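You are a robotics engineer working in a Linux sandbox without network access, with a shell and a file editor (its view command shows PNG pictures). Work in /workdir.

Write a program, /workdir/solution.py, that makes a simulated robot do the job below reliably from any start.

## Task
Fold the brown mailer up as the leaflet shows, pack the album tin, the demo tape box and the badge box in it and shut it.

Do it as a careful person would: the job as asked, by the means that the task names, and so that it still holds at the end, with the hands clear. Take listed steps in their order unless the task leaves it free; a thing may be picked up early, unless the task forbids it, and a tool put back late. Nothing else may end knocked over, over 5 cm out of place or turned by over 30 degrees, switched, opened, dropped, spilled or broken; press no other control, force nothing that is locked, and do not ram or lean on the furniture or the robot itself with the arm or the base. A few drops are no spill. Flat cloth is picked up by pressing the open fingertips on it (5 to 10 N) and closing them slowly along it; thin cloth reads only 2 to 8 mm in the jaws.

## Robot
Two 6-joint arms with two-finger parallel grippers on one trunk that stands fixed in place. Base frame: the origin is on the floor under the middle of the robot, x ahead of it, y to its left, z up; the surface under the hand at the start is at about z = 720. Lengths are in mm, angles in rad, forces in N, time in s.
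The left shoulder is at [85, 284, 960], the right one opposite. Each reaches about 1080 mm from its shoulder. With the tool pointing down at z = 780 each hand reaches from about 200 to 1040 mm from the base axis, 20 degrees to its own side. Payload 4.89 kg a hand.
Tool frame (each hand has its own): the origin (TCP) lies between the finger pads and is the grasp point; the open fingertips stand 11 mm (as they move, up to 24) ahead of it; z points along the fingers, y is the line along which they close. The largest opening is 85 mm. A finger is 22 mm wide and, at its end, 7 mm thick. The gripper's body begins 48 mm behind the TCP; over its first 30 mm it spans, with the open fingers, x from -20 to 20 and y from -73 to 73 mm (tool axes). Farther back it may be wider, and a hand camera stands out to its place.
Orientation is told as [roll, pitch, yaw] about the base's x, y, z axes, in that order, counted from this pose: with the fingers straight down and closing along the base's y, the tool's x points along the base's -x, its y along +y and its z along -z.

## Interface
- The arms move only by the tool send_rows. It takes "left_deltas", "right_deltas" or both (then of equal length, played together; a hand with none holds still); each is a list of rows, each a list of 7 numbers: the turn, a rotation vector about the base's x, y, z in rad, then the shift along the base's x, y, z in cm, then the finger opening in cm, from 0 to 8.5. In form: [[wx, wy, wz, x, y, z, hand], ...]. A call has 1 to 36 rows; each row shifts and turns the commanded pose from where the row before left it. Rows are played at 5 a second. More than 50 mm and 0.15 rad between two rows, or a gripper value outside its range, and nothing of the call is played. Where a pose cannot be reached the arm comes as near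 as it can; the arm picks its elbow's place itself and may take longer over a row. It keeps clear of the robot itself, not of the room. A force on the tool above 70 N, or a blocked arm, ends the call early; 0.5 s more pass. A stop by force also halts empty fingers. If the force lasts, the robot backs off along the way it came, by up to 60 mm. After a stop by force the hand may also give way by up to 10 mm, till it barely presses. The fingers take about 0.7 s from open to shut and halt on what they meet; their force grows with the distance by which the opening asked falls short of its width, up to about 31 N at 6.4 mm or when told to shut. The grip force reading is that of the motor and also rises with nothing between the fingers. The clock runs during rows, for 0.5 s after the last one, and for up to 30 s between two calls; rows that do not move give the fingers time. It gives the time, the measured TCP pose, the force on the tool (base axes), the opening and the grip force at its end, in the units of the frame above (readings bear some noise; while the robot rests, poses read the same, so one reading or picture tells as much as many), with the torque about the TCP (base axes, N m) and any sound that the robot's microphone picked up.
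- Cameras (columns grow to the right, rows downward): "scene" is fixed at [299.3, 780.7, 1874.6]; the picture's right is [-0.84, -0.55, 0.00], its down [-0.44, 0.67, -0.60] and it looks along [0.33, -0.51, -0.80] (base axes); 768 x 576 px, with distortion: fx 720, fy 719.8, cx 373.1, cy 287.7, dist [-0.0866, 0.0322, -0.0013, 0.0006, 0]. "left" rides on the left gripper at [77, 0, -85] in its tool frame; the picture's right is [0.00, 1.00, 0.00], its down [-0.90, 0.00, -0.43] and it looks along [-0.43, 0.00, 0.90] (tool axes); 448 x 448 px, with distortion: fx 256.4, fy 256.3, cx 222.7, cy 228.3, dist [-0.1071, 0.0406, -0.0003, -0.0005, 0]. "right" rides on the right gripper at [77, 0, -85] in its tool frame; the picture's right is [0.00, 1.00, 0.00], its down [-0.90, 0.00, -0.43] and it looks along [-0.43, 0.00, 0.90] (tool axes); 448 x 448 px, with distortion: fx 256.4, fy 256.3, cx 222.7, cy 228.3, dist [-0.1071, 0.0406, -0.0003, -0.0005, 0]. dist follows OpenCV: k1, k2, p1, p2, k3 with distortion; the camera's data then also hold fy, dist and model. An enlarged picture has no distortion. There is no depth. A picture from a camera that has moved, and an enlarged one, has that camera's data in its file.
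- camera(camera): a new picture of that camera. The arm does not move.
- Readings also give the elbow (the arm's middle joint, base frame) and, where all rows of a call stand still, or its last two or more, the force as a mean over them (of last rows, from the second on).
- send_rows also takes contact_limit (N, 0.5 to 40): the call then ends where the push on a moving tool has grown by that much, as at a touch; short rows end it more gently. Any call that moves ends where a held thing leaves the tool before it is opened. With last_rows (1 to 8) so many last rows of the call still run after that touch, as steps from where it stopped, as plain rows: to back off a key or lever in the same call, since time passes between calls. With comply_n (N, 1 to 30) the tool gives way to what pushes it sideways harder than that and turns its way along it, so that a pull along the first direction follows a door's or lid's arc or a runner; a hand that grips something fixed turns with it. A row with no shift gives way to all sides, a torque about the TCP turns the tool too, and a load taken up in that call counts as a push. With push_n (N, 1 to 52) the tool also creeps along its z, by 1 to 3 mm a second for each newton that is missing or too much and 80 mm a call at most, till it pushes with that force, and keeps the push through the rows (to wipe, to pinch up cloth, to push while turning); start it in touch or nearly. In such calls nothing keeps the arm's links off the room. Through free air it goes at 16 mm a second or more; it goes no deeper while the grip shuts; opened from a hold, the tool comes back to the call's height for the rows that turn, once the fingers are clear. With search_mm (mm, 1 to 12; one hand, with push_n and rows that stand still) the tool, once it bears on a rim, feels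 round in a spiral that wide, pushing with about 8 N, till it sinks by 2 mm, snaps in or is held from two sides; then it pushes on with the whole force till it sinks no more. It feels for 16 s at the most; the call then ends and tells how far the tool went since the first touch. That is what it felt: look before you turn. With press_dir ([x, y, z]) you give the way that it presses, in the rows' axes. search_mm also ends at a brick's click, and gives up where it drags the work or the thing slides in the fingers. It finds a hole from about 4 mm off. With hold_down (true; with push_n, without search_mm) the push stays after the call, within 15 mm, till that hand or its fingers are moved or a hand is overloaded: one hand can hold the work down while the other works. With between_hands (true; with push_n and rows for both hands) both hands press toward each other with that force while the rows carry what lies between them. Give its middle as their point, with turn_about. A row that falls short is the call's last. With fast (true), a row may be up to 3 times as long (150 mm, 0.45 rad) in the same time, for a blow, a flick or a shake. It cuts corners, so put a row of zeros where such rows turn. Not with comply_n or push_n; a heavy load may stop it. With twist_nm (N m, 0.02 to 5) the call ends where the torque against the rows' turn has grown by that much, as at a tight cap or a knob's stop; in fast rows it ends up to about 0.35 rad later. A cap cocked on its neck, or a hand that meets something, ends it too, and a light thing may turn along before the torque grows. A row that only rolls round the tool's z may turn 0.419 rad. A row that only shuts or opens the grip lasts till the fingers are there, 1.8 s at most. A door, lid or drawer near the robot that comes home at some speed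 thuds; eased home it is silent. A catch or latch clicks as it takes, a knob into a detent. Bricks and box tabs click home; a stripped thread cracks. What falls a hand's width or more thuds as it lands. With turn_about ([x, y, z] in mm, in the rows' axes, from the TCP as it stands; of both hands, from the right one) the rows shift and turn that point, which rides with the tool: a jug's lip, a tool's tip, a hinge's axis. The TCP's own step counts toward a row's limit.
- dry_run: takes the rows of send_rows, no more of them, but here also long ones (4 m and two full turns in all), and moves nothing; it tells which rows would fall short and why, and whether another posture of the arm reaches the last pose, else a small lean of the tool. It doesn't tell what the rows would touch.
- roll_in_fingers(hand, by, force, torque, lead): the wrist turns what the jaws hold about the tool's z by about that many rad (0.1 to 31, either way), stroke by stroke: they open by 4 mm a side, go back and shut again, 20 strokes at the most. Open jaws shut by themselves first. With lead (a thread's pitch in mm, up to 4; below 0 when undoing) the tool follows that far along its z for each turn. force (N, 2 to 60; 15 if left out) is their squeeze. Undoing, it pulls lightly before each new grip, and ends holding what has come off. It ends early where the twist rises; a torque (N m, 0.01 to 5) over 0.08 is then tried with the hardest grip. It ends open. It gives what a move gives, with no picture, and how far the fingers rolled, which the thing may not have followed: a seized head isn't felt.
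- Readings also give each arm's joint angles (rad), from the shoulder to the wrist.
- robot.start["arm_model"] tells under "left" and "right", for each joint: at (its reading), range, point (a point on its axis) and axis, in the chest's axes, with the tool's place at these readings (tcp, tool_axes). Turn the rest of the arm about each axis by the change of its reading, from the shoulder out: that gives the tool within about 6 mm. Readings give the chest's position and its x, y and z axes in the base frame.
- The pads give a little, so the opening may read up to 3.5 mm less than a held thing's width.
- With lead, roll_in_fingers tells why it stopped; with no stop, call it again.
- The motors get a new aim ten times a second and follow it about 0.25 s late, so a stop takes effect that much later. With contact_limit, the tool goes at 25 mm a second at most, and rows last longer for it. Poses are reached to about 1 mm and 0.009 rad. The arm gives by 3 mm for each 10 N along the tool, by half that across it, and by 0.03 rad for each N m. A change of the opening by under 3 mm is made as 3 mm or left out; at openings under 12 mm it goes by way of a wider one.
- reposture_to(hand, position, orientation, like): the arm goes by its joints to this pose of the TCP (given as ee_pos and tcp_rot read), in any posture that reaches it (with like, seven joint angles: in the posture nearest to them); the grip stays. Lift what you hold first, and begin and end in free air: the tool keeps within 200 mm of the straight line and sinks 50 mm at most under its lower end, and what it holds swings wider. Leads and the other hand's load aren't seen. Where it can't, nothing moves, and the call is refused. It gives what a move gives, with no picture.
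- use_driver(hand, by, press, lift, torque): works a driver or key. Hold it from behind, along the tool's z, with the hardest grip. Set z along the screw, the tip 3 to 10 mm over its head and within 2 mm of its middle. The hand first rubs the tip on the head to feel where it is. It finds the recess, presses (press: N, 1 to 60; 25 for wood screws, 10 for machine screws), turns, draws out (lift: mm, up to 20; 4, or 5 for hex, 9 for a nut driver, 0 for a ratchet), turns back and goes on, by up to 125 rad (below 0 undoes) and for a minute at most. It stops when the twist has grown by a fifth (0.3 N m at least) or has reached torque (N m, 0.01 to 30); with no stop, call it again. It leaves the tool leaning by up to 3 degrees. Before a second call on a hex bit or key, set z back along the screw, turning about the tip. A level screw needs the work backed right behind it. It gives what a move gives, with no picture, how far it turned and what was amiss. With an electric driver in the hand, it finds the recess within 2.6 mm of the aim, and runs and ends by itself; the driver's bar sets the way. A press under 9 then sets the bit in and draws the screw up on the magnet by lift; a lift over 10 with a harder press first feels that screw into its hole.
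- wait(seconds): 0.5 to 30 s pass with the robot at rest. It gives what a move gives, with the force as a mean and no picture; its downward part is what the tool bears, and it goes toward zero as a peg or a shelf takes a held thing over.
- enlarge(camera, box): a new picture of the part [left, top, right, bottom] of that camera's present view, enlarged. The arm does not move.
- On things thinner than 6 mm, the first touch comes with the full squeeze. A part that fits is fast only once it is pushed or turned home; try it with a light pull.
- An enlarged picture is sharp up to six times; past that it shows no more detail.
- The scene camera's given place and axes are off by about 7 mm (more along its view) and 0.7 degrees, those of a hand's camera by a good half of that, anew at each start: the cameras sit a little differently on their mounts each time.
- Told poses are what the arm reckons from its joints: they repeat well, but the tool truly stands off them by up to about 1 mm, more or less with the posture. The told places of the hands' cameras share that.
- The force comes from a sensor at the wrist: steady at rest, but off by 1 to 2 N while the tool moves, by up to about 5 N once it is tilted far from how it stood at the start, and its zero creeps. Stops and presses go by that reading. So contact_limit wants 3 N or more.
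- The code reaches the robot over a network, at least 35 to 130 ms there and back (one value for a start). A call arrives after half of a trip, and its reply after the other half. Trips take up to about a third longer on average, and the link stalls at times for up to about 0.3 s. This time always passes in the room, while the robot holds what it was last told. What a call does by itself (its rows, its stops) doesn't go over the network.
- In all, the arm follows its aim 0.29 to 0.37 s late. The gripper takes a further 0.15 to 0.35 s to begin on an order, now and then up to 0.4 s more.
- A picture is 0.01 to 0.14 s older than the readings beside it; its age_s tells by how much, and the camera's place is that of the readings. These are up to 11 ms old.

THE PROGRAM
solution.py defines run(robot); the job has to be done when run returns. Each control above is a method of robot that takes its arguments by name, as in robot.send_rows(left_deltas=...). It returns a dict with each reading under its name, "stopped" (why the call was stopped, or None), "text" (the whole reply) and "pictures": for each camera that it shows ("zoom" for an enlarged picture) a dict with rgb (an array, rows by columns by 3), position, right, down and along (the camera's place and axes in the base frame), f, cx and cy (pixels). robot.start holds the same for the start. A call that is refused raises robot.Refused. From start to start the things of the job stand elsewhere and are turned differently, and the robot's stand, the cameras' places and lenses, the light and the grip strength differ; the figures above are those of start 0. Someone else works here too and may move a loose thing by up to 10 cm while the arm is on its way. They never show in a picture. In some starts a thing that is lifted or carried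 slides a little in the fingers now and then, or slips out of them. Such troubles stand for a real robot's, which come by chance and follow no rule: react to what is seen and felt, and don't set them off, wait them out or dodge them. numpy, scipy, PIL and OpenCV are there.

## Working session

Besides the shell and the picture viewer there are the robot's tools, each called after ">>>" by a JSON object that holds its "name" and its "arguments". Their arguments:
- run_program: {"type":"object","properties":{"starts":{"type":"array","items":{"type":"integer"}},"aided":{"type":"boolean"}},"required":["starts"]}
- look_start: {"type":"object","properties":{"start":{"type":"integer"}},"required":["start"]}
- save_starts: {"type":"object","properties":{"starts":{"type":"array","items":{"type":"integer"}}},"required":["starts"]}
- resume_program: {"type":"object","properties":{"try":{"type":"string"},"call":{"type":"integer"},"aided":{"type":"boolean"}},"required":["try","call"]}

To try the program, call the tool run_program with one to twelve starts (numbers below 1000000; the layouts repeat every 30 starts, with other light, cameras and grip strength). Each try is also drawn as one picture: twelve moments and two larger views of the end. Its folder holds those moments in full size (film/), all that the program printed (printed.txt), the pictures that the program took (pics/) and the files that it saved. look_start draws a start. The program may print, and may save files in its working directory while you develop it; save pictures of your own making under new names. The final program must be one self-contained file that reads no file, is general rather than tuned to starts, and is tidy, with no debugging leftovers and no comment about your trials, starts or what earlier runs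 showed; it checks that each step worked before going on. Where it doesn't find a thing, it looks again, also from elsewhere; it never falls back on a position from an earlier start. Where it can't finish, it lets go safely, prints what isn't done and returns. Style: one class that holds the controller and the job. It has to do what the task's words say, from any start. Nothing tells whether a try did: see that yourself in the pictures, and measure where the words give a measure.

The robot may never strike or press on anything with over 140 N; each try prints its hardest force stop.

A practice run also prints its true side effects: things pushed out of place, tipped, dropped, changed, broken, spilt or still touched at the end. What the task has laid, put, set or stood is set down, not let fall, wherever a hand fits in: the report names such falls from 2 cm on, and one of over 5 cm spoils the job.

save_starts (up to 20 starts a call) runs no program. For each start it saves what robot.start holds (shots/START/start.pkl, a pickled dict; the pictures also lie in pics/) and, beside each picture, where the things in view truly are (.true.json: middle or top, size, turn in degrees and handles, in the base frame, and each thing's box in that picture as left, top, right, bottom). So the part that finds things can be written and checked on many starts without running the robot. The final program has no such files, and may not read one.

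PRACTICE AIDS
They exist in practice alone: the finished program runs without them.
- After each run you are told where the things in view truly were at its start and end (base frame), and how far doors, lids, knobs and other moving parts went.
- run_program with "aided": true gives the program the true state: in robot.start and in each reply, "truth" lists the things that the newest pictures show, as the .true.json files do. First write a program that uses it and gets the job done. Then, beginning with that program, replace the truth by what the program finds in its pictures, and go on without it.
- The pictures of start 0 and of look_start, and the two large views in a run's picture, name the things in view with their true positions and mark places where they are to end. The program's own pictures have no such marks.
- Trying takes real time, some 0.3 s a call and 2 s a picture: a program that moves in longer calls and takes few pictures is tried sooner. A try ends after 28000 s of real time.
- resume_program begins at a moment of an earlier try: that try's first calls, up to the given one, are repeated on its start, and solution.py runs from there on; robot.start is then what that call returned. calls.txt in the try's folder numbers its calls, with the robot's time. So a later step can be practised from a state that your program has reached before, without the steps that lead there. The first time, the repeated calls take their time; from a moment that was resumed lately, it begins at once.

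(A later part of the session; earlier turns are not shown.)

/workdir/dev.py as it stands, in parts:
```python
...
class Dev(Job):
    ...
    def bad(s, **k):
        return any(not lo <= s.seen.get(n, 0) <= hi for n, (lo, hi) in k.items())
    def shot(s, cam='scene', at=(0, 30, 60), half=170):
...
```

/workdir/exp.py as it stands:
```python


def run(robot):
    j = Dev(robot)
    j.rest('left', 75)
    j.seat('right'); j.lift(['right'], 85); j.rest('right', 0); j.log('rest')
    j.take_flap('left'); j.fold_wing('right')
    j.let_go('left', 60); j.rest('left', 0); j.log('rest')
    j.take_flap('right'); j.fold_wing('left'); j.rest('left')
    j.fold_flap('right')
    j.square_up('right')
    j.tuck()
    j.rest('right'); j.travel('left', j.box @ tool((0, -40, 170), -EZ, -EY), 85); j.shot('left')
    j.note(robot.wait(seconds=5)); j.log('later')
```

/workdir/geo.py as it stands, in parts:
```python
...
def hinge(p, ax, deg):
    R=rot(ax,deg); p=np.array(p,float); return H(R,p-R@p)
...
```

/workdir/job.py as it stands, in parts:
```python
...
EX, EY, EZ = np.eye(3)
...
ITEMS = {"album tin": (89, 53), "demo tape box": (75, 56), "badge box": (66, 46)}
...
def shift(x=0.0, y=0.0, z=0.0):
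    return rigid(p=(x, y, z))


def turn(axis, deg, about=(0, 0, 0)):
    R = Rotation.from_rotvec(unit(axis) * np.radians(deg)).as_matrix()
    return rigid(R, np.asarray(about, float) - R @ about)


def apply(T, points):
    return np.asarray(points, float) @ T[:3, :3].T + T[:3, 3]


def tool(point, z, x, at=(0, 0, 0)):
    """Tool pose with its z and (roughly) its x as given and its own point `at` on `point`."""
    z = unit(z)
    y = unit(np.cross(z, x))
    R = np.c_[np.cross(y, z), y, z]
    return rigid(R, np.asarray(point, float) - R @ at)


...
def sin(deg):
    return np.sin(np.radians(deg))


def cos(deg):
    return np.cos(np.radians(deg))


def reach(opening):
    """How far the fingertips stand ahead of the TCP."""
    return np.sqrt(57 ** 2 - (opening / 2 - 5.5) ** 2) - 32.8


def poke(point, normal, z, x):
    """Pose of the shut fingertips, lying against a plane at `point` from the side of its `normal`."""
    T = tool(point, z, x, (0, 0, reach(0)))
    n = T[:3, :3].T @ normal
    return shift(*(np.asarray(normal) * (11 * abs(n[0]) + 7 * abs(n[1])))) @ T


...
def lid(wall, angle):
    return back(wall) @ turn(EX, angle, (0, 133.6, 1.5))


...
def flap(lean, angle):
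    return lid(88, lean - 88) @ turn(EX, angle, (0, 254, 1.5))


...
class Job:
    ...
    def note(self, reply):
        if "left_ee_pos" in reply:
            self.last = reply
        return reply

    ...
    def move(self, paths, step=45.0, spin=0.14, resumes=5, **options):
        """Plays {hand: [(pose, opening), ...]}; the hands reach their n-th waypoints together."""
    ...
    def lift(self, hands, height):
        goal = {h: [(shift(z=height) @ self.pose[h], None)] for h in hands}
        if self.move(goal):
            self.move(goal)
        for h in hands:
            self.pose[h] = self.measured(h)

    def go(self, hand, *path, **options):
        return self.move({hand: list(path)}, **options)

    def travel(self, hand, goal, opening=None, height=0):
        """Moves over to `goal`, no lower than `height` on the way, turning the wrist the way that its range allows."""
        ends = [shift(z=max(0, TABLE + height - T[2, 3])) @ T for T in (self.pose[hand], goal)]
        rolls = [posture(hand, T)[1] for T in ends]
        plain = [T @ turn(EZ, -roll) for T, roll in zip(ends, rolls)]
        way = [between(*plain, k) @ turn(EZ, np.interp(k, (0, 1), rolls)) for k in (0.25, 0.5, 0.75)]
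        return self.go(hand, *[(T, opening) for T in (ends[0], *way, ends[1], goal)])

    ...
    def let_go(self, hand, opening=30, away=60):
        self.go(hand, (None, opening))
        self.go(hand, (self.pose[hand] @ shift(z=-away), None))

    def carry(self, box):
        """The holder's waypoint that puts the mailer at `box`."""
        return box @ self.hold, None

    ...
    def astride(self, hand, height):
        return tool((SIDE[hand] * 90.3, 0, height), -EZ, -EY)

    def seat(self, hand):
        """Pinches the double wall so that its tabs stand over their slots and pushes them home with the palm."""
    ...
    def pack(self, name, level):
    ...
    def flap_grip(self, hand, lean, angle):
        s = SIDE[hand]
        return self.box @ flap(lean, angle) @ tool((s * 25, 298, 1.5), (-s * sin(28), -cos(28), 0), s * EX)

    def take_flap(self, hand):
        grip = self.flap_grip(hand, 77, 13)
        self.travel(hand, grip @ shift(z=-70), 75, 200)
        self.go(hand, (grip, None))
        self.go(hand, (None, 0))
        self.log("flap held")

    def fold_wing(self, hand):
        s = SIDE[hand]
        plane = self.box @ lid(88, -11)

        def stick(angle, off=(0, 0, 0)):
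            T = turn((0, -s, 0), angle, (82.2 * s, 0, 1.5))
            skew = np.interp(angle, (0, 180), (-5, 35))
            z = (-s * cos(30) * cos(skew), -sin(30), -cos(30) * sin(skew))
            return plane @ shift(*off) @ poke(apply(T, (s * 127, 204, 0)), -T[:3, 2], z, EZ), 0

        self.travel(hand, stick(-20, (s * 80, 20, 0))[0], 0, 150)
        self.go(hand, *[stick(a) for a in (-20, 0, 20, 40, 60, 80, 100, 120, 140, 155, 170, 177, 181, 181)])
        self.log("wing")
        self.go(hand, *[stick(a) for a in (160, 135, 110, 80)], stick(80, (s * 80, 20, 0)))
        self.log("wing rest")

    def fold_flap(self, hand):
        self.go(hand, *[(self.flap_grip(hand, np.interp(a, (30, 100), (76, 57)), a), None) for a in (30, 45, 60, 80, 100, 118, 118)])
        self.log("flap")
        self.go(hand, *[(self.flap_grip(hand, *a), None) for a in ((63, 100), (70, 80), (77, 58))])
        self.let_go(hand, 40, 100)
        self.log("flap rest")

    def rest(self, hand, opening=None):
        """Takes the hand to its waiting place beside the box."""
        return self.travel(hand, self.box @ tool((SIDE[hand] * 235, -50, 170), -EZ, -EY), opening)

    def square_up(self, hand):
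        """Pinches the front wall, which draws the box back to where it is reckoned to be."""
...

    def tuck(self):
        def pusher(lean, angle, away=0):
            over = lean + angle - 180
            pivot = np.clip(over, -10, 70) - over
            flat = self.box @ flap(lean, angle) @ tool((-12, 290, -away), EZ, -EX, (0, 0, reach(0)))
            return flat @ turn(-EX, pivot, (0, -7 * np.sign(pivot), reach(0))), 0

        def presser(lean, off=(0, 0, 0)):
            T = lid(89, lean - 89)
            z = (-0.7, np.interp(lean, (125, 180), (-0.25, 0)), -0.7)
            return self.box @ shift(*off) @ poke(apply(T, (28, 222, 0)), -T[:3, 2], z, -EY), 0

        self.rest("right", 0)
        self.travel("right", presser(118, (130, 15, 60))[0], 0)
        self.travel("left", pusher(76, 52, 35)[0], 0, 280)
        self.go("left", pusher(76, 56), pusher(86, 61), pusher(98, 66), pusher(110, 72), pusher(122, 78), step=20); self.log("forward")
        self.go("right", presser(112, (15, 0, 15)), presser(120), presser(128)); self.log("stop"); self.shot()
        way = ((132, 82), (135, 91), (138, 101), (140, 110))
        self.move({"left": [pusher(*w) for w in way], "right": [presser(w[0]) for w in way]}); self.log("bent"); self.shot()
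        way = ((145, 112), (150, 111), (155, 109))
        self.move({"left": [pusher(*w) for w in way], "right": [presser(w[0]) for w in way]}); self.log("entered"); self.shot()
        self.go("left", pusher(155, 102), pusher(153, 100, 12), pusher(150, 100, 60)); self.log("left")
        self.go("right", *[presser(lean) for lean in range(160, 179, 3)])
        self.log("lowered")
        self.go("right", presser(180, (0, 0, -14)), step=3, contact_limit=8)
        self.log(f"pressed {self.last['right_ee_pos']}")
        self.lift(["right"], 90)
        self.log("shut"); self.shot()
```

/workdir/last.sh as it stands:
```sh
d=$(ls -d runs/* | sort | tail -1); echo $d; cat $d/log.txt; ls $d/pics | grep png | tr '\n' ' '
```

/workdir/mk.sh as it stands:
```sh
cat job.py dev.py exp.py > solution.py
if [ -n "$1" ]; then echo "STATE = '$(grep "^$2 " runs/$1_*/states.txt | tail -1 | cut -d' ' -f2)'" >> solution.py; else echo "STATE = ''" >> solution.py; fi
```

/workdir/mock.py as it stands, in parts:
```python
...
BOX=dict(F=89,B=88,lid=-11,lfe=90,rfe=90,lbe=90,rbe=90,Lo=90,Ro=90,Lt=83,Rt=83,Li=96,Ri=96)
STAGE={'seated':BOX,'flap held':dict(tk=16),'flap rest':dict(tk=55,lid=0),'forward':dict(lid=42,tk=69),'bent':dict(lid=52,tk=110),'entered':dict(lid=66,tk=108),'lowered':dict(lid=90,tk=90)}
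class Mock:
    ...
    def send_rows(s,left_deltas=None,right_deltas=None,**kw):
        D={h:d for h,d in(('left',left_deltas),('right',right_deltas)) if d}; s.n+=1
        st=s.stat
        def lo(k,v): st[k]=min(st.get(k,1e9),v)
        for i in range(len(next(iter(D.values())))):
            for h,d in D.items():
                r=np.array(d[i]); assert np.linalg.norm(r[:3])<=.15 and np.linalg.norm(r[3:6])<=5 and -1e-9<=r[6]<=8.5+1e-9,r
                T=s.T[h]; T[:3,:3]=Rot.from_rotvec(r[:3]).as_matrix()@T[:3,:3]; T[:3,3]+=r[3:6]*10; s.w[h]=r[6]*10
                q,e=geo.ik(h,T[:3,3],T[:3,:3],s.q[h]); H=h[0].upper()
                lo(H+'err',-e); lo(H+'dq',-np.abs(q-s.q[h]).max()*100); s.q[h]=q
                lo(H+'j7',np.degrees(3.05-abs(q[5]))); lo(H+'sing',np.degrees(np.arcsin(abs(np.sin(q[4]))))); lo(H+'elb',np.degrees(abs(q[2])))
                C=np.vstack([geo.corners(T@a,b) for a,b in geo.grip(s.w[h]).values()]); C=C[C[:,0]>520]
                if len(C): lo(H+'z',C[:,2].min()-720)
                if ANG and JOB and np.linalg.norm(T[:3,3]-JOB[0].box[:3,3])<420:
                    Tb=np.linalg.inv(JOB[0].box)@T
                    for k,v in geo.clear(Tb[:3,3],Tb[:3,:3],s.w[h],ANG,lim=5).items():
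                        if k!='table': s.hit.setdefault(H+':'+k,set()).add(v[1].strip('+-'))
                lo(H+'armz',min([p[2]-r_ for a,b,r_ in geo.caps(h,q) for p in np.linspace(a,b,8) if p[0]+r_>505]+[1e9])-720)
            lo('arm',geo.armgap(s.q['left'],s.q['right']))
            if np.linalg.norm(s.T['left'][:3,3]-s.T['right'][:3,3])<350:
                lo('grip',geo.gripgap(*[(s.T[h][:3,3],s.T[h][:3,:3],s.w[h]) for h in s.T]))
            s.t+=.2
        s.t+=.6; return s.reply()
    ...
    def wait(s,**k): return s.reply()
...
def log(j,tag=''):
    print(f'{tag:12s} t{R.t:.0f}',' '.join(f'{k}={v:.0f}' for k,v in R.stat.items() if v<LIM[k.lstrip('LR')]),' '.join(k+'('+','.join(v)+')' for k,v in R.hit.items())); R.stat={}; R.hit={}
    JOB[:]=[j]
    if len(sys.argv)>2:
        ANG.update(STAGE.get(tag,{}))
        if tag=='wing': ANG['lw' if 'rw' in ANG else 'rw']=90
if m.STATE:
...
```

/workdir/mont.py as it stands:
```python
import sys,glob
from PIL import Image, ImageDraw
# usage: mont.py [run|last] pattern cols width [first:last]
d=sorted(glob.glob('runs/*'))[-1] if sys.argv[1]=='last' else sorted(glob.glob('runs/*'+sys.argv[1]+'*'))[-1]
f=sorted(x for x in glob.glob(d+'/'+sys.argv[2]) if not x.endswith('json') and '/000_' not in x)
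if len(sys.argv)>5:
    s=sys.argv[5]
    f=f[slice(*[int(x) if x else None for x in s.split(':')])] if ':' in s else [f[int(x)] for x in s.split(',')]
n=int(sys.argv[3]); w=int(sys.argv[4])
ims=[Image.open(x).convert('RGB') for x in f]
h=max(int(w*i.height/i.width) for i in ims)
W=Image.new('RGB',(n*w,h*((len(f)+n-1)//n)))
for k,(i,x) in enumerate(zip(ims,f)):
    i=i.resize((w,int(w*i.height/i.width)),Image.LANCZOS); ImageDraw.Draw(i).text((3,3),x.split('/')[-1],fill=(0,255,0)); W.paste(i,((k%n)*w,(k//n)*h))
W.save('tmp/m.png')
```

>>> {"name": "resume_program", "arguments": {"try": "025_start0", "call": 72, "aided": true}}

```text
start 0: the program ran to its end; ended at 275 s after 55 calls; force stops 0; side effects: none; picture: runs/032_start0/film.png
truly, at the start (base frame, mm): brown mailer middle [718.0, 236.0, 721.0], turned -103.0 degrees; album tin middle [639.0, -85.0, 728.0], turned 43.0 degrees; brown mailer inside top [721.0, 235.0, 723.0], turned -103.0 degrees; demo tape box middle [808.0, -11.0, 728.0], turned -162.0 degrees; badge box middle [939.0, -36.0, 728.0], turned -79.0 degrees; brown mailer left front ear middle [651.0, 373.0, 721.0], turned to -0.0 degrees (shut 90.0, open 0.0); red-dot key middle [678.0, -305.0, 730.0], turned -87.0 degrees; brown mailer front wall middle [623.0, 259.0, 721.0], turned to 0.0 degrees (shut 90.0, open 0.0); brown mailer right inner wall middle [669.0, 33.0, 721.0], turned to 0.0 degrees (shut 90.0, open 0.0); black-dot key middle [673.0, -370.0, 730.0], turned -92.0 degrees; brown mailer right wall top middle [678.0, 71.0, 721.0], turned to 0.0 degrees (shut 90.0, open 0.0); brown mailer left outer wall middle [748.0, 362.0, 721.0], turned to 0.0 degrees (shut 90.0, open 0.0); purple-dot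 key middle [848.0, -305.0, 730.0], turned -88.0 degrees; brown mailer right front ear middle [596.0, 144.0, 721.0], turned to -0.0 degrees (shut 90.0, open 0.0); brown mailer left wall top middle [757.0, 401.0, 721.0], turned to 0.0 degrees (shut 90.0, open 0.0); brown mailer left inner wall middle [766.0, 439.0, 721.0], turned to 0.0 degrees (shut 90.0, open 0.0)
truly, at the end (base frame, mm): brown mailer middle [775.0, 260.0, 809.0], turned -90.0 degrees; album tin middle [639.0, -85.0, 728.0], turned 43.0 degrees; demo tape box middle [808.0, -11.0, 728.0], turned -162.0 degrees; badge box middle [939.0, -36.0, 728.0], turned -79.0 degrees; brown mailer lid middle [637.0, 260.0, 791.0], turned to 12.6 degrees (shut 90.0, open 0.0); brown mailer back wall middle [715.0, 260.0, 847.0], turned to 90.9 degrees (shut 90.0, open 0.0); brown mailer right lid wing middle [655.0, 178.0, 770.0], turned to 89.8 degrees (shut 90.0, open 0.0); brown mailer left lid wing middle [654.0, 342.0, 770.0], turned to 89.4 degrees (shut 90.0, open 0.0); brown mailer tuck flap middle [564.0, 259.0, 733.0], turned to -6.2 degrees (shut 90.0, open 0.0); brown mailer right back ear middle [729.0, 170.0, 823.0], turned to 89.6 degrees (shut 90.0, open 0.0); brown mailer left back ear middle [729.0, 350.0, 823.0], turned to 89.6 degrees (shut 90.0, open 0.0); brown mailer right wall top middle [710.0, 170.0, 776.0], turned to 86.0 degrees (shut 90.0, open 0.0); brown mailer left wall top middle [709.0, 350.0, 776.0], turned to 83.2 degrees (shut 90.0, open 0.0); brown mailer right outer wall middle [743.0, 167.0, 792.0], turned to 89.6 degrees (shut 90.0, open 0.0); brown mailer left outer wall middle [742.0, 354.0, 792.0], turned to 89.7 degrees (shut 90.0, open 0.0); brown mailer front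 wall middle [771.0, 260.0, 738.0], turned to 90.1 degrees (shut 90.0, open 0.0)
truly, parts that move: brown mailer left front ear turns from 90 (shut) to 0 (open) degrees: -0 at the start, -0 to 89.6 on the way, 89.6 at the end; brown mailer front wall turns from 90 (shut) to 0 (open) degrees: 0 at the start, 0 to 90.1 on the way, 90.1 at the end; brown mailer right inner wall turns from 90 (shut) to 0 (open) degrees: 0 at the start, 0 to 109.6 on the way, 93.4 at the end; brown mailer right wall top turns from 90 (shut) to 0 (open) degrees: 0 at the start, 0 to 86.1 on the way, 86 at the end; brown mailer left outer wall turns from 90 (shut) to 0 (open) degrees: 0 at the start, 0 to 89.7 on the way, 89.7 at the end; brown mailer right front ear turns from 90 (shut) to 0 (open) degrees: -0 at the start, -0 to 89.6 on the way, 89.6 at the end; brown mailer left wall top turns from 90 (shut) to 0 (open) degrees: 0 at the start, 0 to 83.3 on the way, 83.2 at the end; brown mailer left inner wall turns from 90 (shut) to 0 (open) degrees: 0 at the start, 0 to 96.2 on the way, 96.2 at the end
```

```bash
cd /workdir && sh last.sh | grep -v STOP | cut -c1-200; python3 mont.py last 'pics/*[mt].png' 3 400
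```

```text
runs/032_start0
#77 palm t168 RF[6,-8,29] Rerr15 Rw9.2 M[-0,-1,2],-87,0 demo [277,156,8],-162,0 badge[308,285,8],-79,0 Ri=106 Rt=74 F=87
   | heard: click, click
#79 palm open t172 RF[0,-1,2] M[1,-1,2],-87,0 Ri=93 Rt=86 B=89 F=89
#80 seated t173 M[1,-1,1],-87,0
#82 rest t177 M[1,-1,1],-87,0
#85 flap held t183 M[0,8,1],-87,0 tk=9 lid=-9
#87 wing t190 LF[-2,3,2] RF[2,-5,0] M[1,10,5],-87,3 tk=8 rw=172 lid=-4
#88 wing rest t192 LF[-1,-0,3] M[1,11,1],-87,0 lid=-9 rw=91
#91 rest t199 M[1,10,1],-87,0 lid=-11
#94 flap held t206 M[2,15,2],-87,0 tk=6 lid=-7
#96 wing t213 LF[-2,-2,2] Rerr2 M[2,18,2],-87,0 lw=172 lid=-6 B=90
#97 wing rest t215 Rerr2 M[1,19,2],-87,0 tk=5 lw=89
#99 flap t221 RF[-1,-2,-2] M[1,284,60],-87,65 tk=8 lid=11 B=91
#102 flap rest t226 Rerr2 M[6,129,91],-90,119
#105 squared t233 Rerr2 M[5,128,90],-90,118 lid=13 tk=-6
#111 forward t249 M[4,137,89],-90,117
#112 stop t251 M[4,137,89],-90,117
#115 bent t254 LF[-1,-2,2] M[4,137,89],-90,117
#117 entered t255 LF[-2,-1,2] M[4,137,89],-90,117 album[342,-17,8],43,0
#119 left t257 LF[-2,-1,2] Lerr2 M[4,137,89],-90,117
#120 lowered t259 LF[-2,-2,2] M[4,137,89],-90,117
#121 pressed [614.3, 211.3, 803.7] t261 LF[-2,-1,2] M[4,137,89],-90,117
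#122 shut t262 LF[-2,-2,2] M[4,137,89],-90,117
#127 later t275 M[4,137,89],-90,117
145_scene.png 146_zoom.png 148_zoom.png 150_zoom.png 155_zoom.png 159_left.png 
```

View /workdir/tmp/m.png

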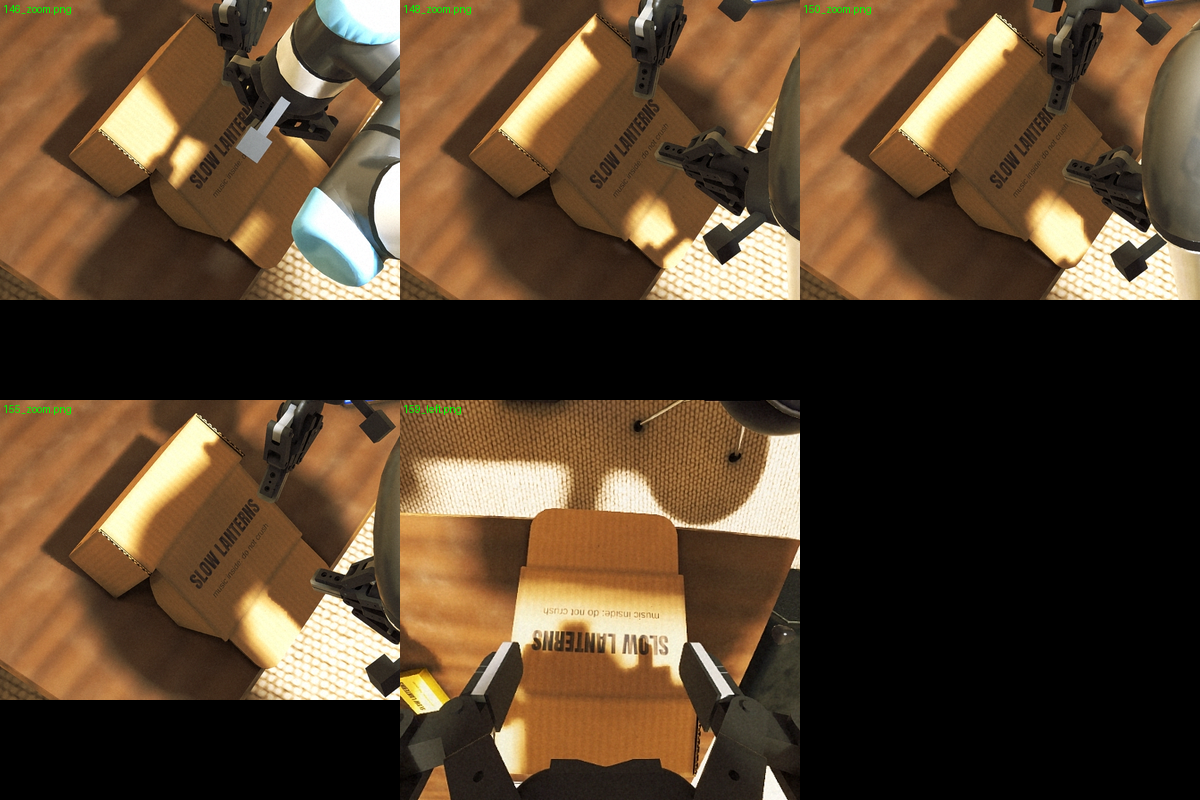

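```bash
cd /workdir
python3 - <<'E'
s=open('job.py').read()
a=s.index('    def fold_flap('); b=s.index('    def rest(')
s=s[:a]+s[b:]
a=s.index('        self.travel("right", presser(118'); b=s.index('        self.move({"left": [pusher(*w) for w in way], "right": [presser(w[0]) for w in way]}); self.log("bent")')
s=s[:a]+'''        self.travel("right", presser(118, (130, 15, 60))[0], 0)
        self.travel("left", pusher(74, 8, 28)[0], 0, 310)
        for w in ((80, 7), (90, 10), (100, 15), (110, 22), (120, 32), (127, 45), (130, 58), (131, 70)):
            self.go("left", pusher(*w), step=12); self.log(f"forward {w}")
        self.go("right", presser(116, (15, 0, 15)), presser(124), presser(131)); self.log("stop"); self.shot()
        way = ((132, 80), (135, 91), (138, 101), (140, 110))
'''+s[b:]
open('job.py','w').write(s)
s=open('exp.py').read()
s=s.replace("    j.fold_flap('right')\n","    j.let_go('right', 60); j.rest('right', 75)\n")
open('exp.py','w').write(s)
E
sh mk.sh 025 72; python3 mock.py 0 c| tail -19
```

```text
wing         t42  L:lw(pad) L:lid(pad)
wing rest    t44  L:lw(pad,knu)
squared      t57  R:F(pad)
forward (80, 7) t71  L:tk(back)
forward (90, 10) t72  L:tk(back,pad)
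forward (100, 15) t73  
forward (110, 22) t74  
forward (120, 32) t76  
forward (127, 45) t77  
forward (130, 58) t78  
forward (131, 70) t79  
stop         t80  R:rw(pad,knu,cpl) R:tk(blk)
bent         t83  R:rw(cpl)
entered      t84  L:tk(pad) R:lid(pad,cpl) R:rw(cpl) R:tk(inn)
left         t85  L:tk(pad)
lowered      t87  R:lid(inn,pad,knu,cpl) R:rw(cpl) R:tk(inn)
pressed [np.float64(614.5483553212164), np.float64(210.78538631159108), np.float64(803.1626497448972)] t89  R:lid(pad) R:rw(cpl) R:Ro(cpl) R:Rt(cpl) R:Ri(cpl)
shut         t90  
later        t97  
```

>>> {"name": "resume_program", "arguments": {"try": "025_start0", "call": 72, "aided": true}}

```text
start 0: the program ran to its end; ended at 282 s after 61 calls; force stops 0; side effects: none; picture: runs/033_start0/film.png
truly, at the start (base frame, mm): brown mailer middle [718.0, 236.0, 721.0], turned -103.0 degrees; album tin middle [639.0, -85.0, 728.0], turned 43.0 degrees; brown mailer inside top [721.0, 235.0, 723.0], turned -103.0 degrees; demo tape box middle [808.0, -11.0, 728.0], turned -162.0 degrees; badge box middle [939.0, -36.0, 728.0], turned -79.0 degrees; brown mailer left front ear middle [651.0, 373.0, 721.0], turned to -0.0 degrees (shut 90.0, open 0.0); red-dot key middle [678.0, -305.0, 730.0], turned -87.0 degrees; brown mailer front wall middle [623.0, 259.0, 721.0], turned to 0.0 degrees (shut 90.0, open 0.0); brown mailer right inner wall middle [669.0, 33.0, 721.0], turned to 0.0 degrees (shut 90.0, open 0.0); black-dot key middle [673.0, -370.0, 730.0], turned -92.0 degrees; brown mailer right wall top middle [678.0, 71.0, 721.0], turned to 0.0 degrees (shut 90.0, open 0.0); brown mailer left outer wall middle [748.0, 362.0, 721.0], turned to 0.0 degrees (shut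 90.0, open 0.0); purple-dot key middle [848.0, -305.0, 730.0], turned -88.0 degrees; brown mailer right front ear middle [596.0, 144.0, 721.0], turned to -0.0 degrees (shut 90.0, open 0.0); brown mailer left wall top middle [757.0, 401.0, 721.0], turned to 0.0 degrees (shut 90.0, open 0.0); brown mailer left inner wall middle [766.0, 439.0, 721.0], turned to 0.0 degrees (shut 90.0, open 0.0)
truly, at the end (base frame, mm): brown mailer middle [361.0, 257.0, 92.0], turned -101.0 degrees; album tin middle [639.0, -85.0, 728.0], turned 43.0 degrees; brown mailer inside top [358.0, 257.0, 95.0], turned -101.0 degrees; demo tape box middle [808.0, -11.0, 728.0], turned -162.0 degrees; badge box middle [939.0, -36.0, 728.0], turned -79.0 degrees; red-dot key middle [678.0, -305.0, 730.0], turned -87.0 degrees; trackball ball middle [931.0, -166.0, 744.0], turned -39.0 degrees; odds dish middle [931.0, -166.0, 729.0], turned -28.0 degrees; black-dot key middle [673.0, -370.0, 730.0], turned -92.0 degrees; purple-dot key middle [848.0, -305.0, 730.0], turned -88.0 degrees
truly, parts that move: brown mailer left front ear turns from 90 (shut) to 0 (open) degrees: -0 at the start, -0 to 89.6 on the way, 89.6 at the end; brown mailer front wall turns from 90 (shut) to 0 (open) degrees: 0 at the start, 0 to 89.8 on the way, 89.8 at the end; brown mailer right inner wall turns from 90 (shut) to 0 (open) degrees: 0 at the start, 0 to 109.6 on the way, 93.4 at the end; brown mailer right wall top turns from 90 (shut) to 0 (open) degrees: 0 at the start, 0 to 86.1 on the way, 86 at the end; brown mailer left outer wall turns from 90 (shut) to 0 (open) degrees: 0 at the start, 0 to 89.7 on the way, 89.7 at the end; brown mailer right front ear turns from 90 (shut) to 0 (open) degrees: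 -0 at the start, -0 to 89.6 on the way, 89.6 at the end; brown mailer left wall top turns from 90 (shut) to 0 (open) degrees: 0 at the start, 0 to 83.3 on the way, 83.2 at the end; brown mailer left inner wall turns from 90 (shut) to 0 (open) degrees: 0 at the start, 0 to 96.2 on the way, 96.2 at the end
```

```bash
cd /workdir && sh last.sh | grep -v STOP | cut -c1-200 | tail -24; python3 mont.py last 'pics/*[mt].png' 3 400
```

```text
#88 wing rest t192 LF[-2,-0,3] M[-0,11,1],-87,0 lid=-8 rw=90
#91 rest t199 M[1,11,1],-87,0 lid=-11
#94 flap held t207 M[2,15,2],-87,0 tk=6 lid=-7
#96 wing t213 LF[-2,-2,1] Rerr2 M[2,19,2],-87,0 tk=5 lw=171 lid=-6 B=90
#97 wing rest t215 Rerr2 M[1,20,1],-87,0 lw=89
#104 squared t231 Rerr2 M[0,2,2],-87,0 lid=-12
#110 forward (80, 7) t247 Lerr2 Rerr2 M[0,2,2],-87,1 tk=1 lid=-9
#111 forward (90, 10) t248 Rerr2 M[-1,-3,8],-86,6 lid=-8
#112 forward (100, 15) t249 Lerr2 Rerr2 M[-0,-25,9],-86,7 lid=-6
#113 forward (110, 22) t251 Rerr2 M[1,-43,5],-85,4 lid=3 B=91
#114 forward (120, 32) t252 Rerr2 M[-1,-56,8],-82,10 lid=4
#115 forward (127, 45) t253 Lerr2 Rerr2 M[-0,-84,3],-89,12 lid=2
#116 forward (130, 58) t254 Lerr2 Rerr2 M[-5,-153,-136],-94,73 lid=1
   | heard: thud
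#117 forward (131, 70) t256 Lerr2 Rerr2 M[-14,-277,-628],-101,122
#118 stop t257 Lerr2 Rerr2 M[-14,-277,-628],-101,122
#121 bent t260 LF[-2,-2,2] Rerr3 M[-14,-277,-628],-101,122 album[342,-17,8],43,0
#123 entered t261 LF[-2,-1,2] Lerr2 Rerr2 M[-14,-277,-628],-101,122
#125 left t263 LF[-2,-1,2] Lerr2 Rerr2 M[-14,-277,-628],-101,122
#126 lowered t265 LF[-2,-1,2] Lerr2 Rerr2 M[-14,-277,-628],-101,122
#127 pressed [614.9, 212.6, 804.3] t267 LF[-2,-1,2] Lerr2 Rerr2 M[-14,-277,-628],-101,122
#128 shut t268 LF[-2,-1,2] Lerr2 M[-14,-277,-628],-101,122
#133 later t282 M[-14,-277,-628],-101,122
152_scene.png 153_zoom.png 155_zoom.png 157_zoom.png 162_zoom.png 166_left.png 
```

View /workdir/tmp/m.png

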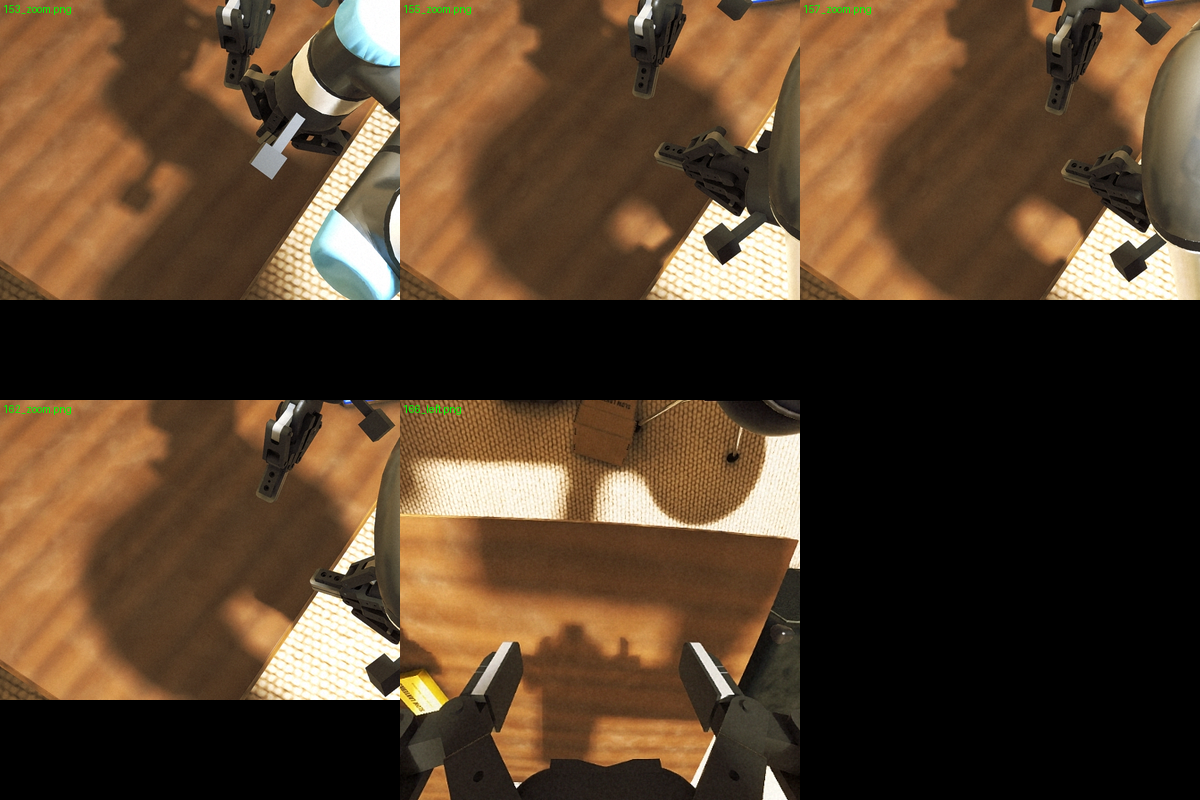

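```bash
cd /workdir
python3 - <<'E'
s=open('job.py').read()
a=s.index('    def take_flap(')
b=s.index('    def fold_wing(')
s=s[:a]+'''    def take_flap(self, hand, lean, angle):
        grip = self.flap_grip(hand, lean, angle)
        self.travel(hand, grip @ shift(z=-75), 75, 200)
        self.go(hand, (grip, None))
        self.go(hand, (None, 0))
        self.log("flap held")

    def fold_flap(self, place):
        self.hold = shift(y=-28) @ self.astride("right", 55)
        self.travel("right", self.box @ shift(z=70) @ self.hold, 60)
        self.go("right", self.carry(self.box))
        self.go("right", (None, 0))
        self.go("right", self.carry(shift(z=1) @ place), self.carry(place), step=10)
        self.box = place
        self.log("placed")
        self.take_flap("left", 78, 6)
        way = ((76, 25), (70, 45), (62, 65), (55, 85), (50, 102), (48, 116), (48, 116))
        self.go("left", *[(self.flap_grip("left", *w), None) for w in way])
        self.log("flap")
        self.go("left", *[(self.flap_grip("left", *w), None) for w in ((56, 95), (66, 72), (75, 54))])
        self.log("flap rest")
        self.let_go("right", 30, 70)

'''+s[b:]
s=s.replace("plane = self.box @ lid(88, -11)","plane = self.box @ lid(89, -14)").replace("lid(88, lean - 88) @","lid(89, lean - 89) @")
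a=s.index('    def tuck(self):')
s=s[:a]+'''    def tuck(self):
        def pusher(lean, angle, radius=45, away=0):
            slant = np.interp(lean + angle, (130, 190, 260), (40, 16, 8))
            flat = self.box @ flap(lean, angle) @ tool((-12, 247 + radius, -away), EZ, -EX, (0, 0, reach(0)))
            return flat @ turn(-EX, slant, (0, -7, reach(0))), 0

        def presser(lean, off=(0, 0, 0)):
            T = lid(89, lean - 89)
            z = (-0.7, np.interp(lean, (125, 180), (-0.33, 0)), np.interp(lean, (125, 180), (-0.65, -0.9)))
            return self.box @ shift(*off) @ poke(apply(T, (28, np.interp(lean, (160, 180), (192, 215)), 0)), -T[:3, 2], z, -EY), 0

        self.rest("right", 0)
        self.travel("right", presser(118, (130, 15, 60))[0], 0)
        self.travel("left", pusher(72, 52, 42, 30)[0], 0, 280)
        for w in ((76, 56), (86, 62), (98, 68), (110, 73), (122, 78)):
            self.go("left", pusher(*w, 42), step=12); self.log(f"forward {w}")
        self.go("right", presser(114, (15, 8, 15)), presser(120), presser(128)); self.log("stop"); self.shot()
        for w in ((132, 83, 47), (136, 92, 53), (140, 102, 56), (143, 111, 57), (147, 112, 57), (151, 111, 54), (156, 108, 45)):
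            self.move({"left": [pusher(*w)], "right": [presser(w[0])]}); self.log(f"bent {w}")
            if w[0] in (143, 156): self.shot()
        self.go("left", pusher(156, 101), pusher(155, 100, 43, 12), pusher(150, 100, 35, 50)); self.log("left")
        self.go("right", *[presser(lean) for lean in range(160, 179, 3)])
        self.log("lowered")
        self.go("right", presser(180, (0, 0, -14)), step=3, contact_limit=10)
        self.log(f"pressed {self.last['right_ee_pos']}")
        self.lift(["right"], 90)
        self.log("shut"); self.shot()
'''
open('job.py','w').write(s)
s=open('mock.py').read()
s=s.replace("'flap held':dict(tk=16),'flap rest':dict(tk=55,lid=0),'forward':dict(lid=42,tk=69),'bent':dict(lid=52,tk=110),'entered':dict(lid=66,tk=108),","'flap rest':dict(tk=55,lid=-14),")
s=s.replace("        if tag=='wing':","        if tag.split()[0] in('forward','bent'): w=eval(tag.split(' ',1)[1]); ANG.update(lid=w[0]-89,tk=w[1])\n        if tag=='wing':")
open('mock.py','w').write(s)
E
cat > exp.py <<'E'


def run(robot):
    j = Dev(robot)
    j.truth.update({n: dict(name=n, centre=c, yaw=y) for n, c, y in (('album tin', (639, -85), 43), ('demo tape box', (808, -11), -162), ('badge box', (939, -36), -79)) if n not in j.truth})
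    j.rest('left', 75)
    j.seat('right'); j.lift(['right'], 85)
    for k, n in enumerate(ITEMS): j.pack(n, k)
    j.log('packed')
    j.fold_flap(shift(690, 215, 720) @ turn(EZ, -90))
    j.rest('right', 0); j.fold_wing('right')
    j.let_go('left', 60, 90); j.rest('left', 0); j.log('rest')
    j.take_flap('right', 75, 54); j.fold_wing('left'); j.rest('left')
    j.let_go('right', 60, 90); j.log('rest')
    j.square_up('right')
    j.tuck()
    j.rest('right'); j.travel('left', j.box @ tool((0, -40, 170), -EZ, -EY), 85); j.shot('left')
    j.note(robot.wait(seconds=5)); j.log('later')
E
sh mk.sh 025 72; python3 mock.py 0 c| tail -34
```

```text
gripped      t84 Relb=16 Rz=-4 
lifted [0.0, 0.0, 0.0] t85 Relb=16 
set          t92 Relb=16 Rz=-10 
packed       t94 Rz=1 
placed       t99  R:rfe(pad,inn) R:Ro(pad,cpl,knu) R:Rt(knu,cpl) R:Ri(pad,cpl,inn,knu)
flap held    t105  L:tk(knu)
flap         t108  L:tk(knu,pad,cpl) L:lid(knu,inn,back)
flap rest    t110  L:lid(pad,back) L:tk(knu,pad)
wing         t120  R:rw(pad) R:tk(cpl) R:lid(pad)
wing rest    t121  R:tk(cpl) R:rw(knu,pad)
rest         t127  
flap held    t134  R:tk(pad)
wing         t140  L:lw(pad) L:tk(cpl) L:lid(pad)
wing rest    t142 Ldq=-30 L:tk(cpl) L:lw(knu,pad)
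rest         t147  
squared      t152  R:F(pad)
forward (76, 56) t165  L:tk(pad)
forward (86, 62) t166  L:tk(pad,back)
forward (98, 68) t167  L:tk(pad,back)
forward (110, 73) t168  L:tk(pad,back)
forward (122, 78) t170  L:tk(pad)
stop         t171  R:lid(pad)
bent (132, 83, 47) t172  L:tk(pad) R:lid(pad) R:rw(cpl)
bent (136, 92, 53) t173  L:tk(pad) R:lid(pad)
bent (140, 102, 56) t174  L:tk(pad) R:lid(pad)
bent (143, 111, 57) t175  L:tk(pad) R:lid(pad)
bent (147, 112, 57) t176 Lerr=-19 L:tk(pad) R:lid(pad)
bent (151, 111, 54) t177 Lerr=-44 L:F(back) L:tk(pad) R:lid(pad)
bent (156, 108, 45) t178 Lerr=-61 Larmz=16 L:F(back) L:tk(pad) R:lid(pad)
left         t179 Lerr=-16 L:F(back)
lowered      t181  R:lid(pad,cpl,knu) R:rw(cpl)
pressed [np.float64(671.1618089854156), np.float64(172.30592780384734), np.float64(804.478951192322)] t183  R:lid(pad) R:rw(cpl)
shut         t184  
later        t191  
```

```bash
cd /workdir && python3 - <<'E'
s=open('job.py').read()
s=s.replace('''        def pusher(lean, angle, radius=45, away=0):
            slant = np.interp(lean + angle, (130, 190, 260), (40, 16, 8))
            flat = self.box @ flap(lean, angle) @ tool((-12, 247 + radius, -away), EZ, -EX, (0, 0, reach(0)))
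            return flat @ turn(-EX, slant, (0, -7, reach(0))), 0
''','''        def pusher(lean, angle, radius=36, away=0):
            over = lean + angle - 180
            slant = np.clip(over, -12, 68) - over
            flat = self.box @ flap(lean, angle) @ tool((-12, 254 + radius, -away), EZ, -EX, (0, 0, reach(0)))
            return flat @ turn(-EX, slant, (0, -7 * np.sign(slant), reach(0))), 0
''')
s=s.replace("pusher(72, 52, 42, 30)","pusher(72, 52, 36, 30)").replace("pusher(*w, 42)","pusher(*w)")
s=s.replace("((132, 83, 47), (136, 92, 53), (140, 102, 56), (143, 111, 57), (147, 112, 57), (151, 111, 54), (156, 108, 45))","((132, 83, 42), (136, 92, 49), (140, 102, 54), (143, 111, 55), (147, 112, 52), (151, 111, 46), (156, 108, 36))")
s=s.replace("pusher(155, 100, 43, 12), pusher(150, 100, 35, 50)","pusher(155, 100, 35, 12), pusher(150, 100, 30, 50)")
s=s.replace("poke(apply(T, (28, np.interp(lean, (160, 180), (192, 215)), 0))","poke(apply(T, (36, np.interp(lean, (160, 180), (192, 215)), 0))").replace("z = (-0.7, np.interp(lean, (125, 180), (-0.33, 0)), np.interp(lean, (125, 180), (-0.65, -0.9)))","z = (-0.6, np.interp(lean, (125, 180), (-0.33, 0)), np.interp(lean, (125, 180), (-0.7, -0.9)))").replace("tool((-12, 254","tool((-4, 254")
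s=s.replace("z = (-s * cos(30) * cos(skew), -sin(30), -cos(30) * sin(skew))","z = (-s * cos(22) * cos(skew), -sin(22), -cos(22) * sin(skew))").replace("apply(T, (s * 127, 204, 0))","apply(T, (s * 127, 200, 0))")
open('job.py','w').write(s)
s=open('mock.py').read()
s=s.replace("s.hit.setdefault(H+':'+k,set()).add(v[1].strip('+-'))","d_=s.hit.setdefault(H+':'+k,{}); d_[v[1].strip('+-')]=min(v[0],d_.get(v[1].strip('+-'),9))")
s=s.replace("k+'('+','.join(v)+')'","k+'('+','.join(f'{a}{b:.0f}' for a,b in v.items())+')'")
open('mock.py','w').write(s)
E
sh mk.sh 025 72; python3 mock.py 0 c| tail -30
```

```text
placed       t99  R:rfe(pad-2,inn-1) R:Ro(pad-5,knu-7,cpl-3) R:Rt(knu-8,cpl-3) R:Ri(pad-5,inn-7,knu-7,cpl-3)
flap held    t105  L:tk(knu-7)
flap         t108  L:tk(knu-8,cpl-8,pad-4) L:lid(back-1,inn-6,knu-8)
flap rest    t110  L:lid(pad-5,back-2) L:tk(knu-5,pad-5)
wing         t120 Rsing=20 R:rw(pad-5) R:lid(pad2) R:tk(cpl2)
wing rest    t122  R:rw(inn-8,knu-4,pad-4)
rest         t128  
flap held    t135  R:tk(pad-4)
wing         t142  L:lw(pad-5) L:lid(pad2) L:tk(cpl2)
wing rest    t144 Ldq=-39 L:lw(inn-8,knu-4,pad-4)
rest         t149  
squared      t154  R:F(pad-3)
forward (76, 56) t167  L:tk(pad-3)
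forward (86, 62) t168  L:tk(pad-5)
forward (98, 68) t169  L:tk(pad-5)
forward (110, 73) t171  L:tk(pad-5)
forward (122, 78) t172  L:tk(pad-5)
stop         t174  R:lid(pad-5)
bent (132, 83, 42) t175  L:tk(pad-5) R:lid(pad-5) R:rw(knu2)
bent (136, 92, 49) t176  L:tk(pad-4) R:lid(pad-4)
bent (140, 102, 54) t177  L:tk(pad-5) R:lid(pad-4)
bent (143, 111, 55) t177  L:tk(pad-5) R:lid(pad-3)
bent (147, 112, 52) t178  L:tk(pad-0) R:lid(pad-3)
bent (151, 111, 46) t179  L:F(back5) L:tk(pad2) R:lid(pad-3)
bent (156, 108, 36) t180  L:tk(pad4) R:lid(pad-4)
left         t181  L:tk(pad5)
lowered      t183  R:lid(pad-5,cpl-8) R:rw(knu-0,cpl-8)
pressed [np.float64(671.1618089854156), np.float64(165.72378964491577), np.float64(805.08620526601)] t185  R:lid(pad-5) R:rw(knu4)
shut         t186  
later        t193  
```

```bash
cd /workdir && python3 - <<'E'
s=open('job.py').read()
s=s.replace("z = (-s * cos(22) * cos(skew), -sin(22), -cos(22) * sin(skew))","z = (-s * cos(28) * cos(skew), -sin(28), -cos(28) * sin(skew))").replace("apply(T, (s * 127, 200, 0))","apply(T, (s * 126, 189, 0))")
open('job.py','w').write(s)
s=open('exp.py').read()
s=s.replace("    j.square_up('right')\n","    if 'truth' in j.last and j.bad(tk=(40, 70)): return\n    j.square_up('right')\n")
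open('exp.py','w').write(s)
E
sh mk.sh 025 72; python3 mock.py 0 c| grep -A1 '^wing '
```

```text
wing         t120  R:rw(pad-5) R:lid(pad2) R:tk(cpl0)
wing rest    t122  R:rw(inn-8,knu-8,pad-4)
rest         t128  
--
wing         t142  L:lw(pad-5) L:lid(pad2) L:tk(cpl1)
wing rest    t144 Ldq=-32 L:lw(inn-8,knu-8,pad-4)
rest         t148  
```

>>> {"name": "resume_program", "arguments": {"try": "025_start0", "call": 72, "aided": true}}

```text
start 0: the program ran to its end; ended at 387 s after 125 calls; force stops 0; side effects: none; picture: runs/034_start0/film.png
truly, at the start (base frame, mm): brown mailer middle [718.0, 236.0, 721.0], turned -103.0 degrees; album tin middle [639.0, -85.0, 728.0], turned 43.0 degrees; brown mailer inside top [721.0, 235.0, 723.0], turned -103.0 degrees; demo tape box middle [808.0, -11.0, 728.0], turned -162.0 degrees; badge box middle [939.0, -36.0, 728.0], turned -79.0 degrees; brown mailer left front ear middle [651.0, 373.0, 721.0], turned to -0.0 degrees (shut 90.0, open 0.0); red-dot key middle [678.0, -305.0, 730.0], turned -87.0 degrees; brown mailer front wall middle [623.0, 259.0, 721.0], turned to 0.0 degrees (shut 90.0, open 0.0); brown mailer right inner wall middle [669.0, 33.0, 721.0], turned to 0.0 degrees (shut 90.0, open 0.0); black-dot key middle [673.0, -370.0, 730.0], turned -92.0 degrees; brown mailer right wall top middle [678.0, 71.0, 721.0], turned to 0.0 degrees (shut 90.0, open 0.0); brown mailer left outer wall middle [748.0, 362.0, 721.0], turned to 0.0 degrees (shut 90.0, open 0.0); purple-dot key middle [848.0, -305.0, 730.0], turned -88.0 degrees; brown mailer right front ear middle [596.0, 144.0, 721.0], turned to -0.0 degrees (shut 90.0, open 0.0); brown mailer left wall top middle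 [757.0, 401.0, 721.0], turned to 0.0 degrees (shut 90.0, open 0.0); brown mailer left inner wall middle [766.0, 439.0, 721.0], turned to 0.0 degrees (shut 90.0, open 0.0)
truly, at the end (base frame, mm): brown mailer middle [711.0, 224.0, 721.0], turned -84.0 degrees; album tin middle [716.0, 224.0, 731.0], turned 6.0 degrees; brown mailer inside top [715.0, 224.0, 723.0], turned -84.0 degrees; demo tape box middle [715.0, 225.0, 747.0], turned -174.0 degrees; badge box middle [714.0, 225.0, 763.0], turned -175.0 degrees; brown mailer tuck flap middle [653.0, 217.0, 871.0], turned to 55.3 degrees (shut 90.0, open 0.0); brown mailer lid middle [728.0, 226.0, 836.0], turned to 45.7 degrees (shut 90.0, open 0.0); brown mailer left lid wing middle [700.0, 305.0, 816.0], turned to 90.8 degrees (shut 90.0, open 0.0); brown mailer right lid wing middle [718.0, 142.0, 816.0], turned to 90.8 degrees (shut 90.0, open 0.0); brown mailer front wall middle [650.0, 217.0, 758.0], turned to 90.8 degrees (shut 90.0, open 0.0); brown mailer left wall top middle [701.0, 313.0, 795.0], turned to 83.2 degrees (shut 90.0, open 0.0); brown mailer right wall top middle [720.0, 134.0, 795.0], turned to 84.8 degrees (shut 90.0, open 0.0); brown mailer left front ear middle [668.0, 310.0, 756.0], turned to 89.6 degrees (shut 90.0, open 0.0); brown mailer left inner wall middle [701.0, 310.0, 759.0], turned to 96.2 degrees (shut 90.0, open 0.0); brown mailer right inner wall middle [720.0, 138.0, 759.0], turned to 94.6 degrees (shut 90.0, open 0.0); brown mailer left outer wall middle [700.0, 317.0, 758.0], turned to 89.7 degrees (shut 90.0, open 0.0)
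truly, parts that move: brown mailer left front ear turns from 90 (shut) to 0 (open) degrees: -0 at the start, -0 to 89.6 on the way, 89.6 at the end; brown mailer front wall turns from 90 (shut) to 0 (open) degrees: 0 at the start, 0 to 90.9 on the way, 90.8 at the end; brown mailer right inner wall turns from 90 (shut) to 0 (open) degrees: 0 at the start, 0 to 109.6 on the way, 94.6 at the end; brown mailer right wall top turns from 90 (shut) to 0 (open) degrees: 0 at the start, 0 to 86.2 on the way, 84.8 at the end; brown mailer left outer wall turns from 90 (shut) to 0 (open) degrees: 0 at the start, 0 to 89.7 on the way, 89.7 at the end; brown mailer right front ear turns from 90 (shut) to 0 (open) degrees: -0 at the start, -0 to 89.6 on the way, 89.6 at the end; brown mailer left wall top turns from 90 (shut) to 0 (open) degrees: 0 at the start, 0 to 83.3 on the way, 83.2 at the end; brown mailer left inner wall turns from 90 (shut) to 0 (open) degrees: 0 at the start, 0 to 96.2 on the way, 96.2 at the end
```

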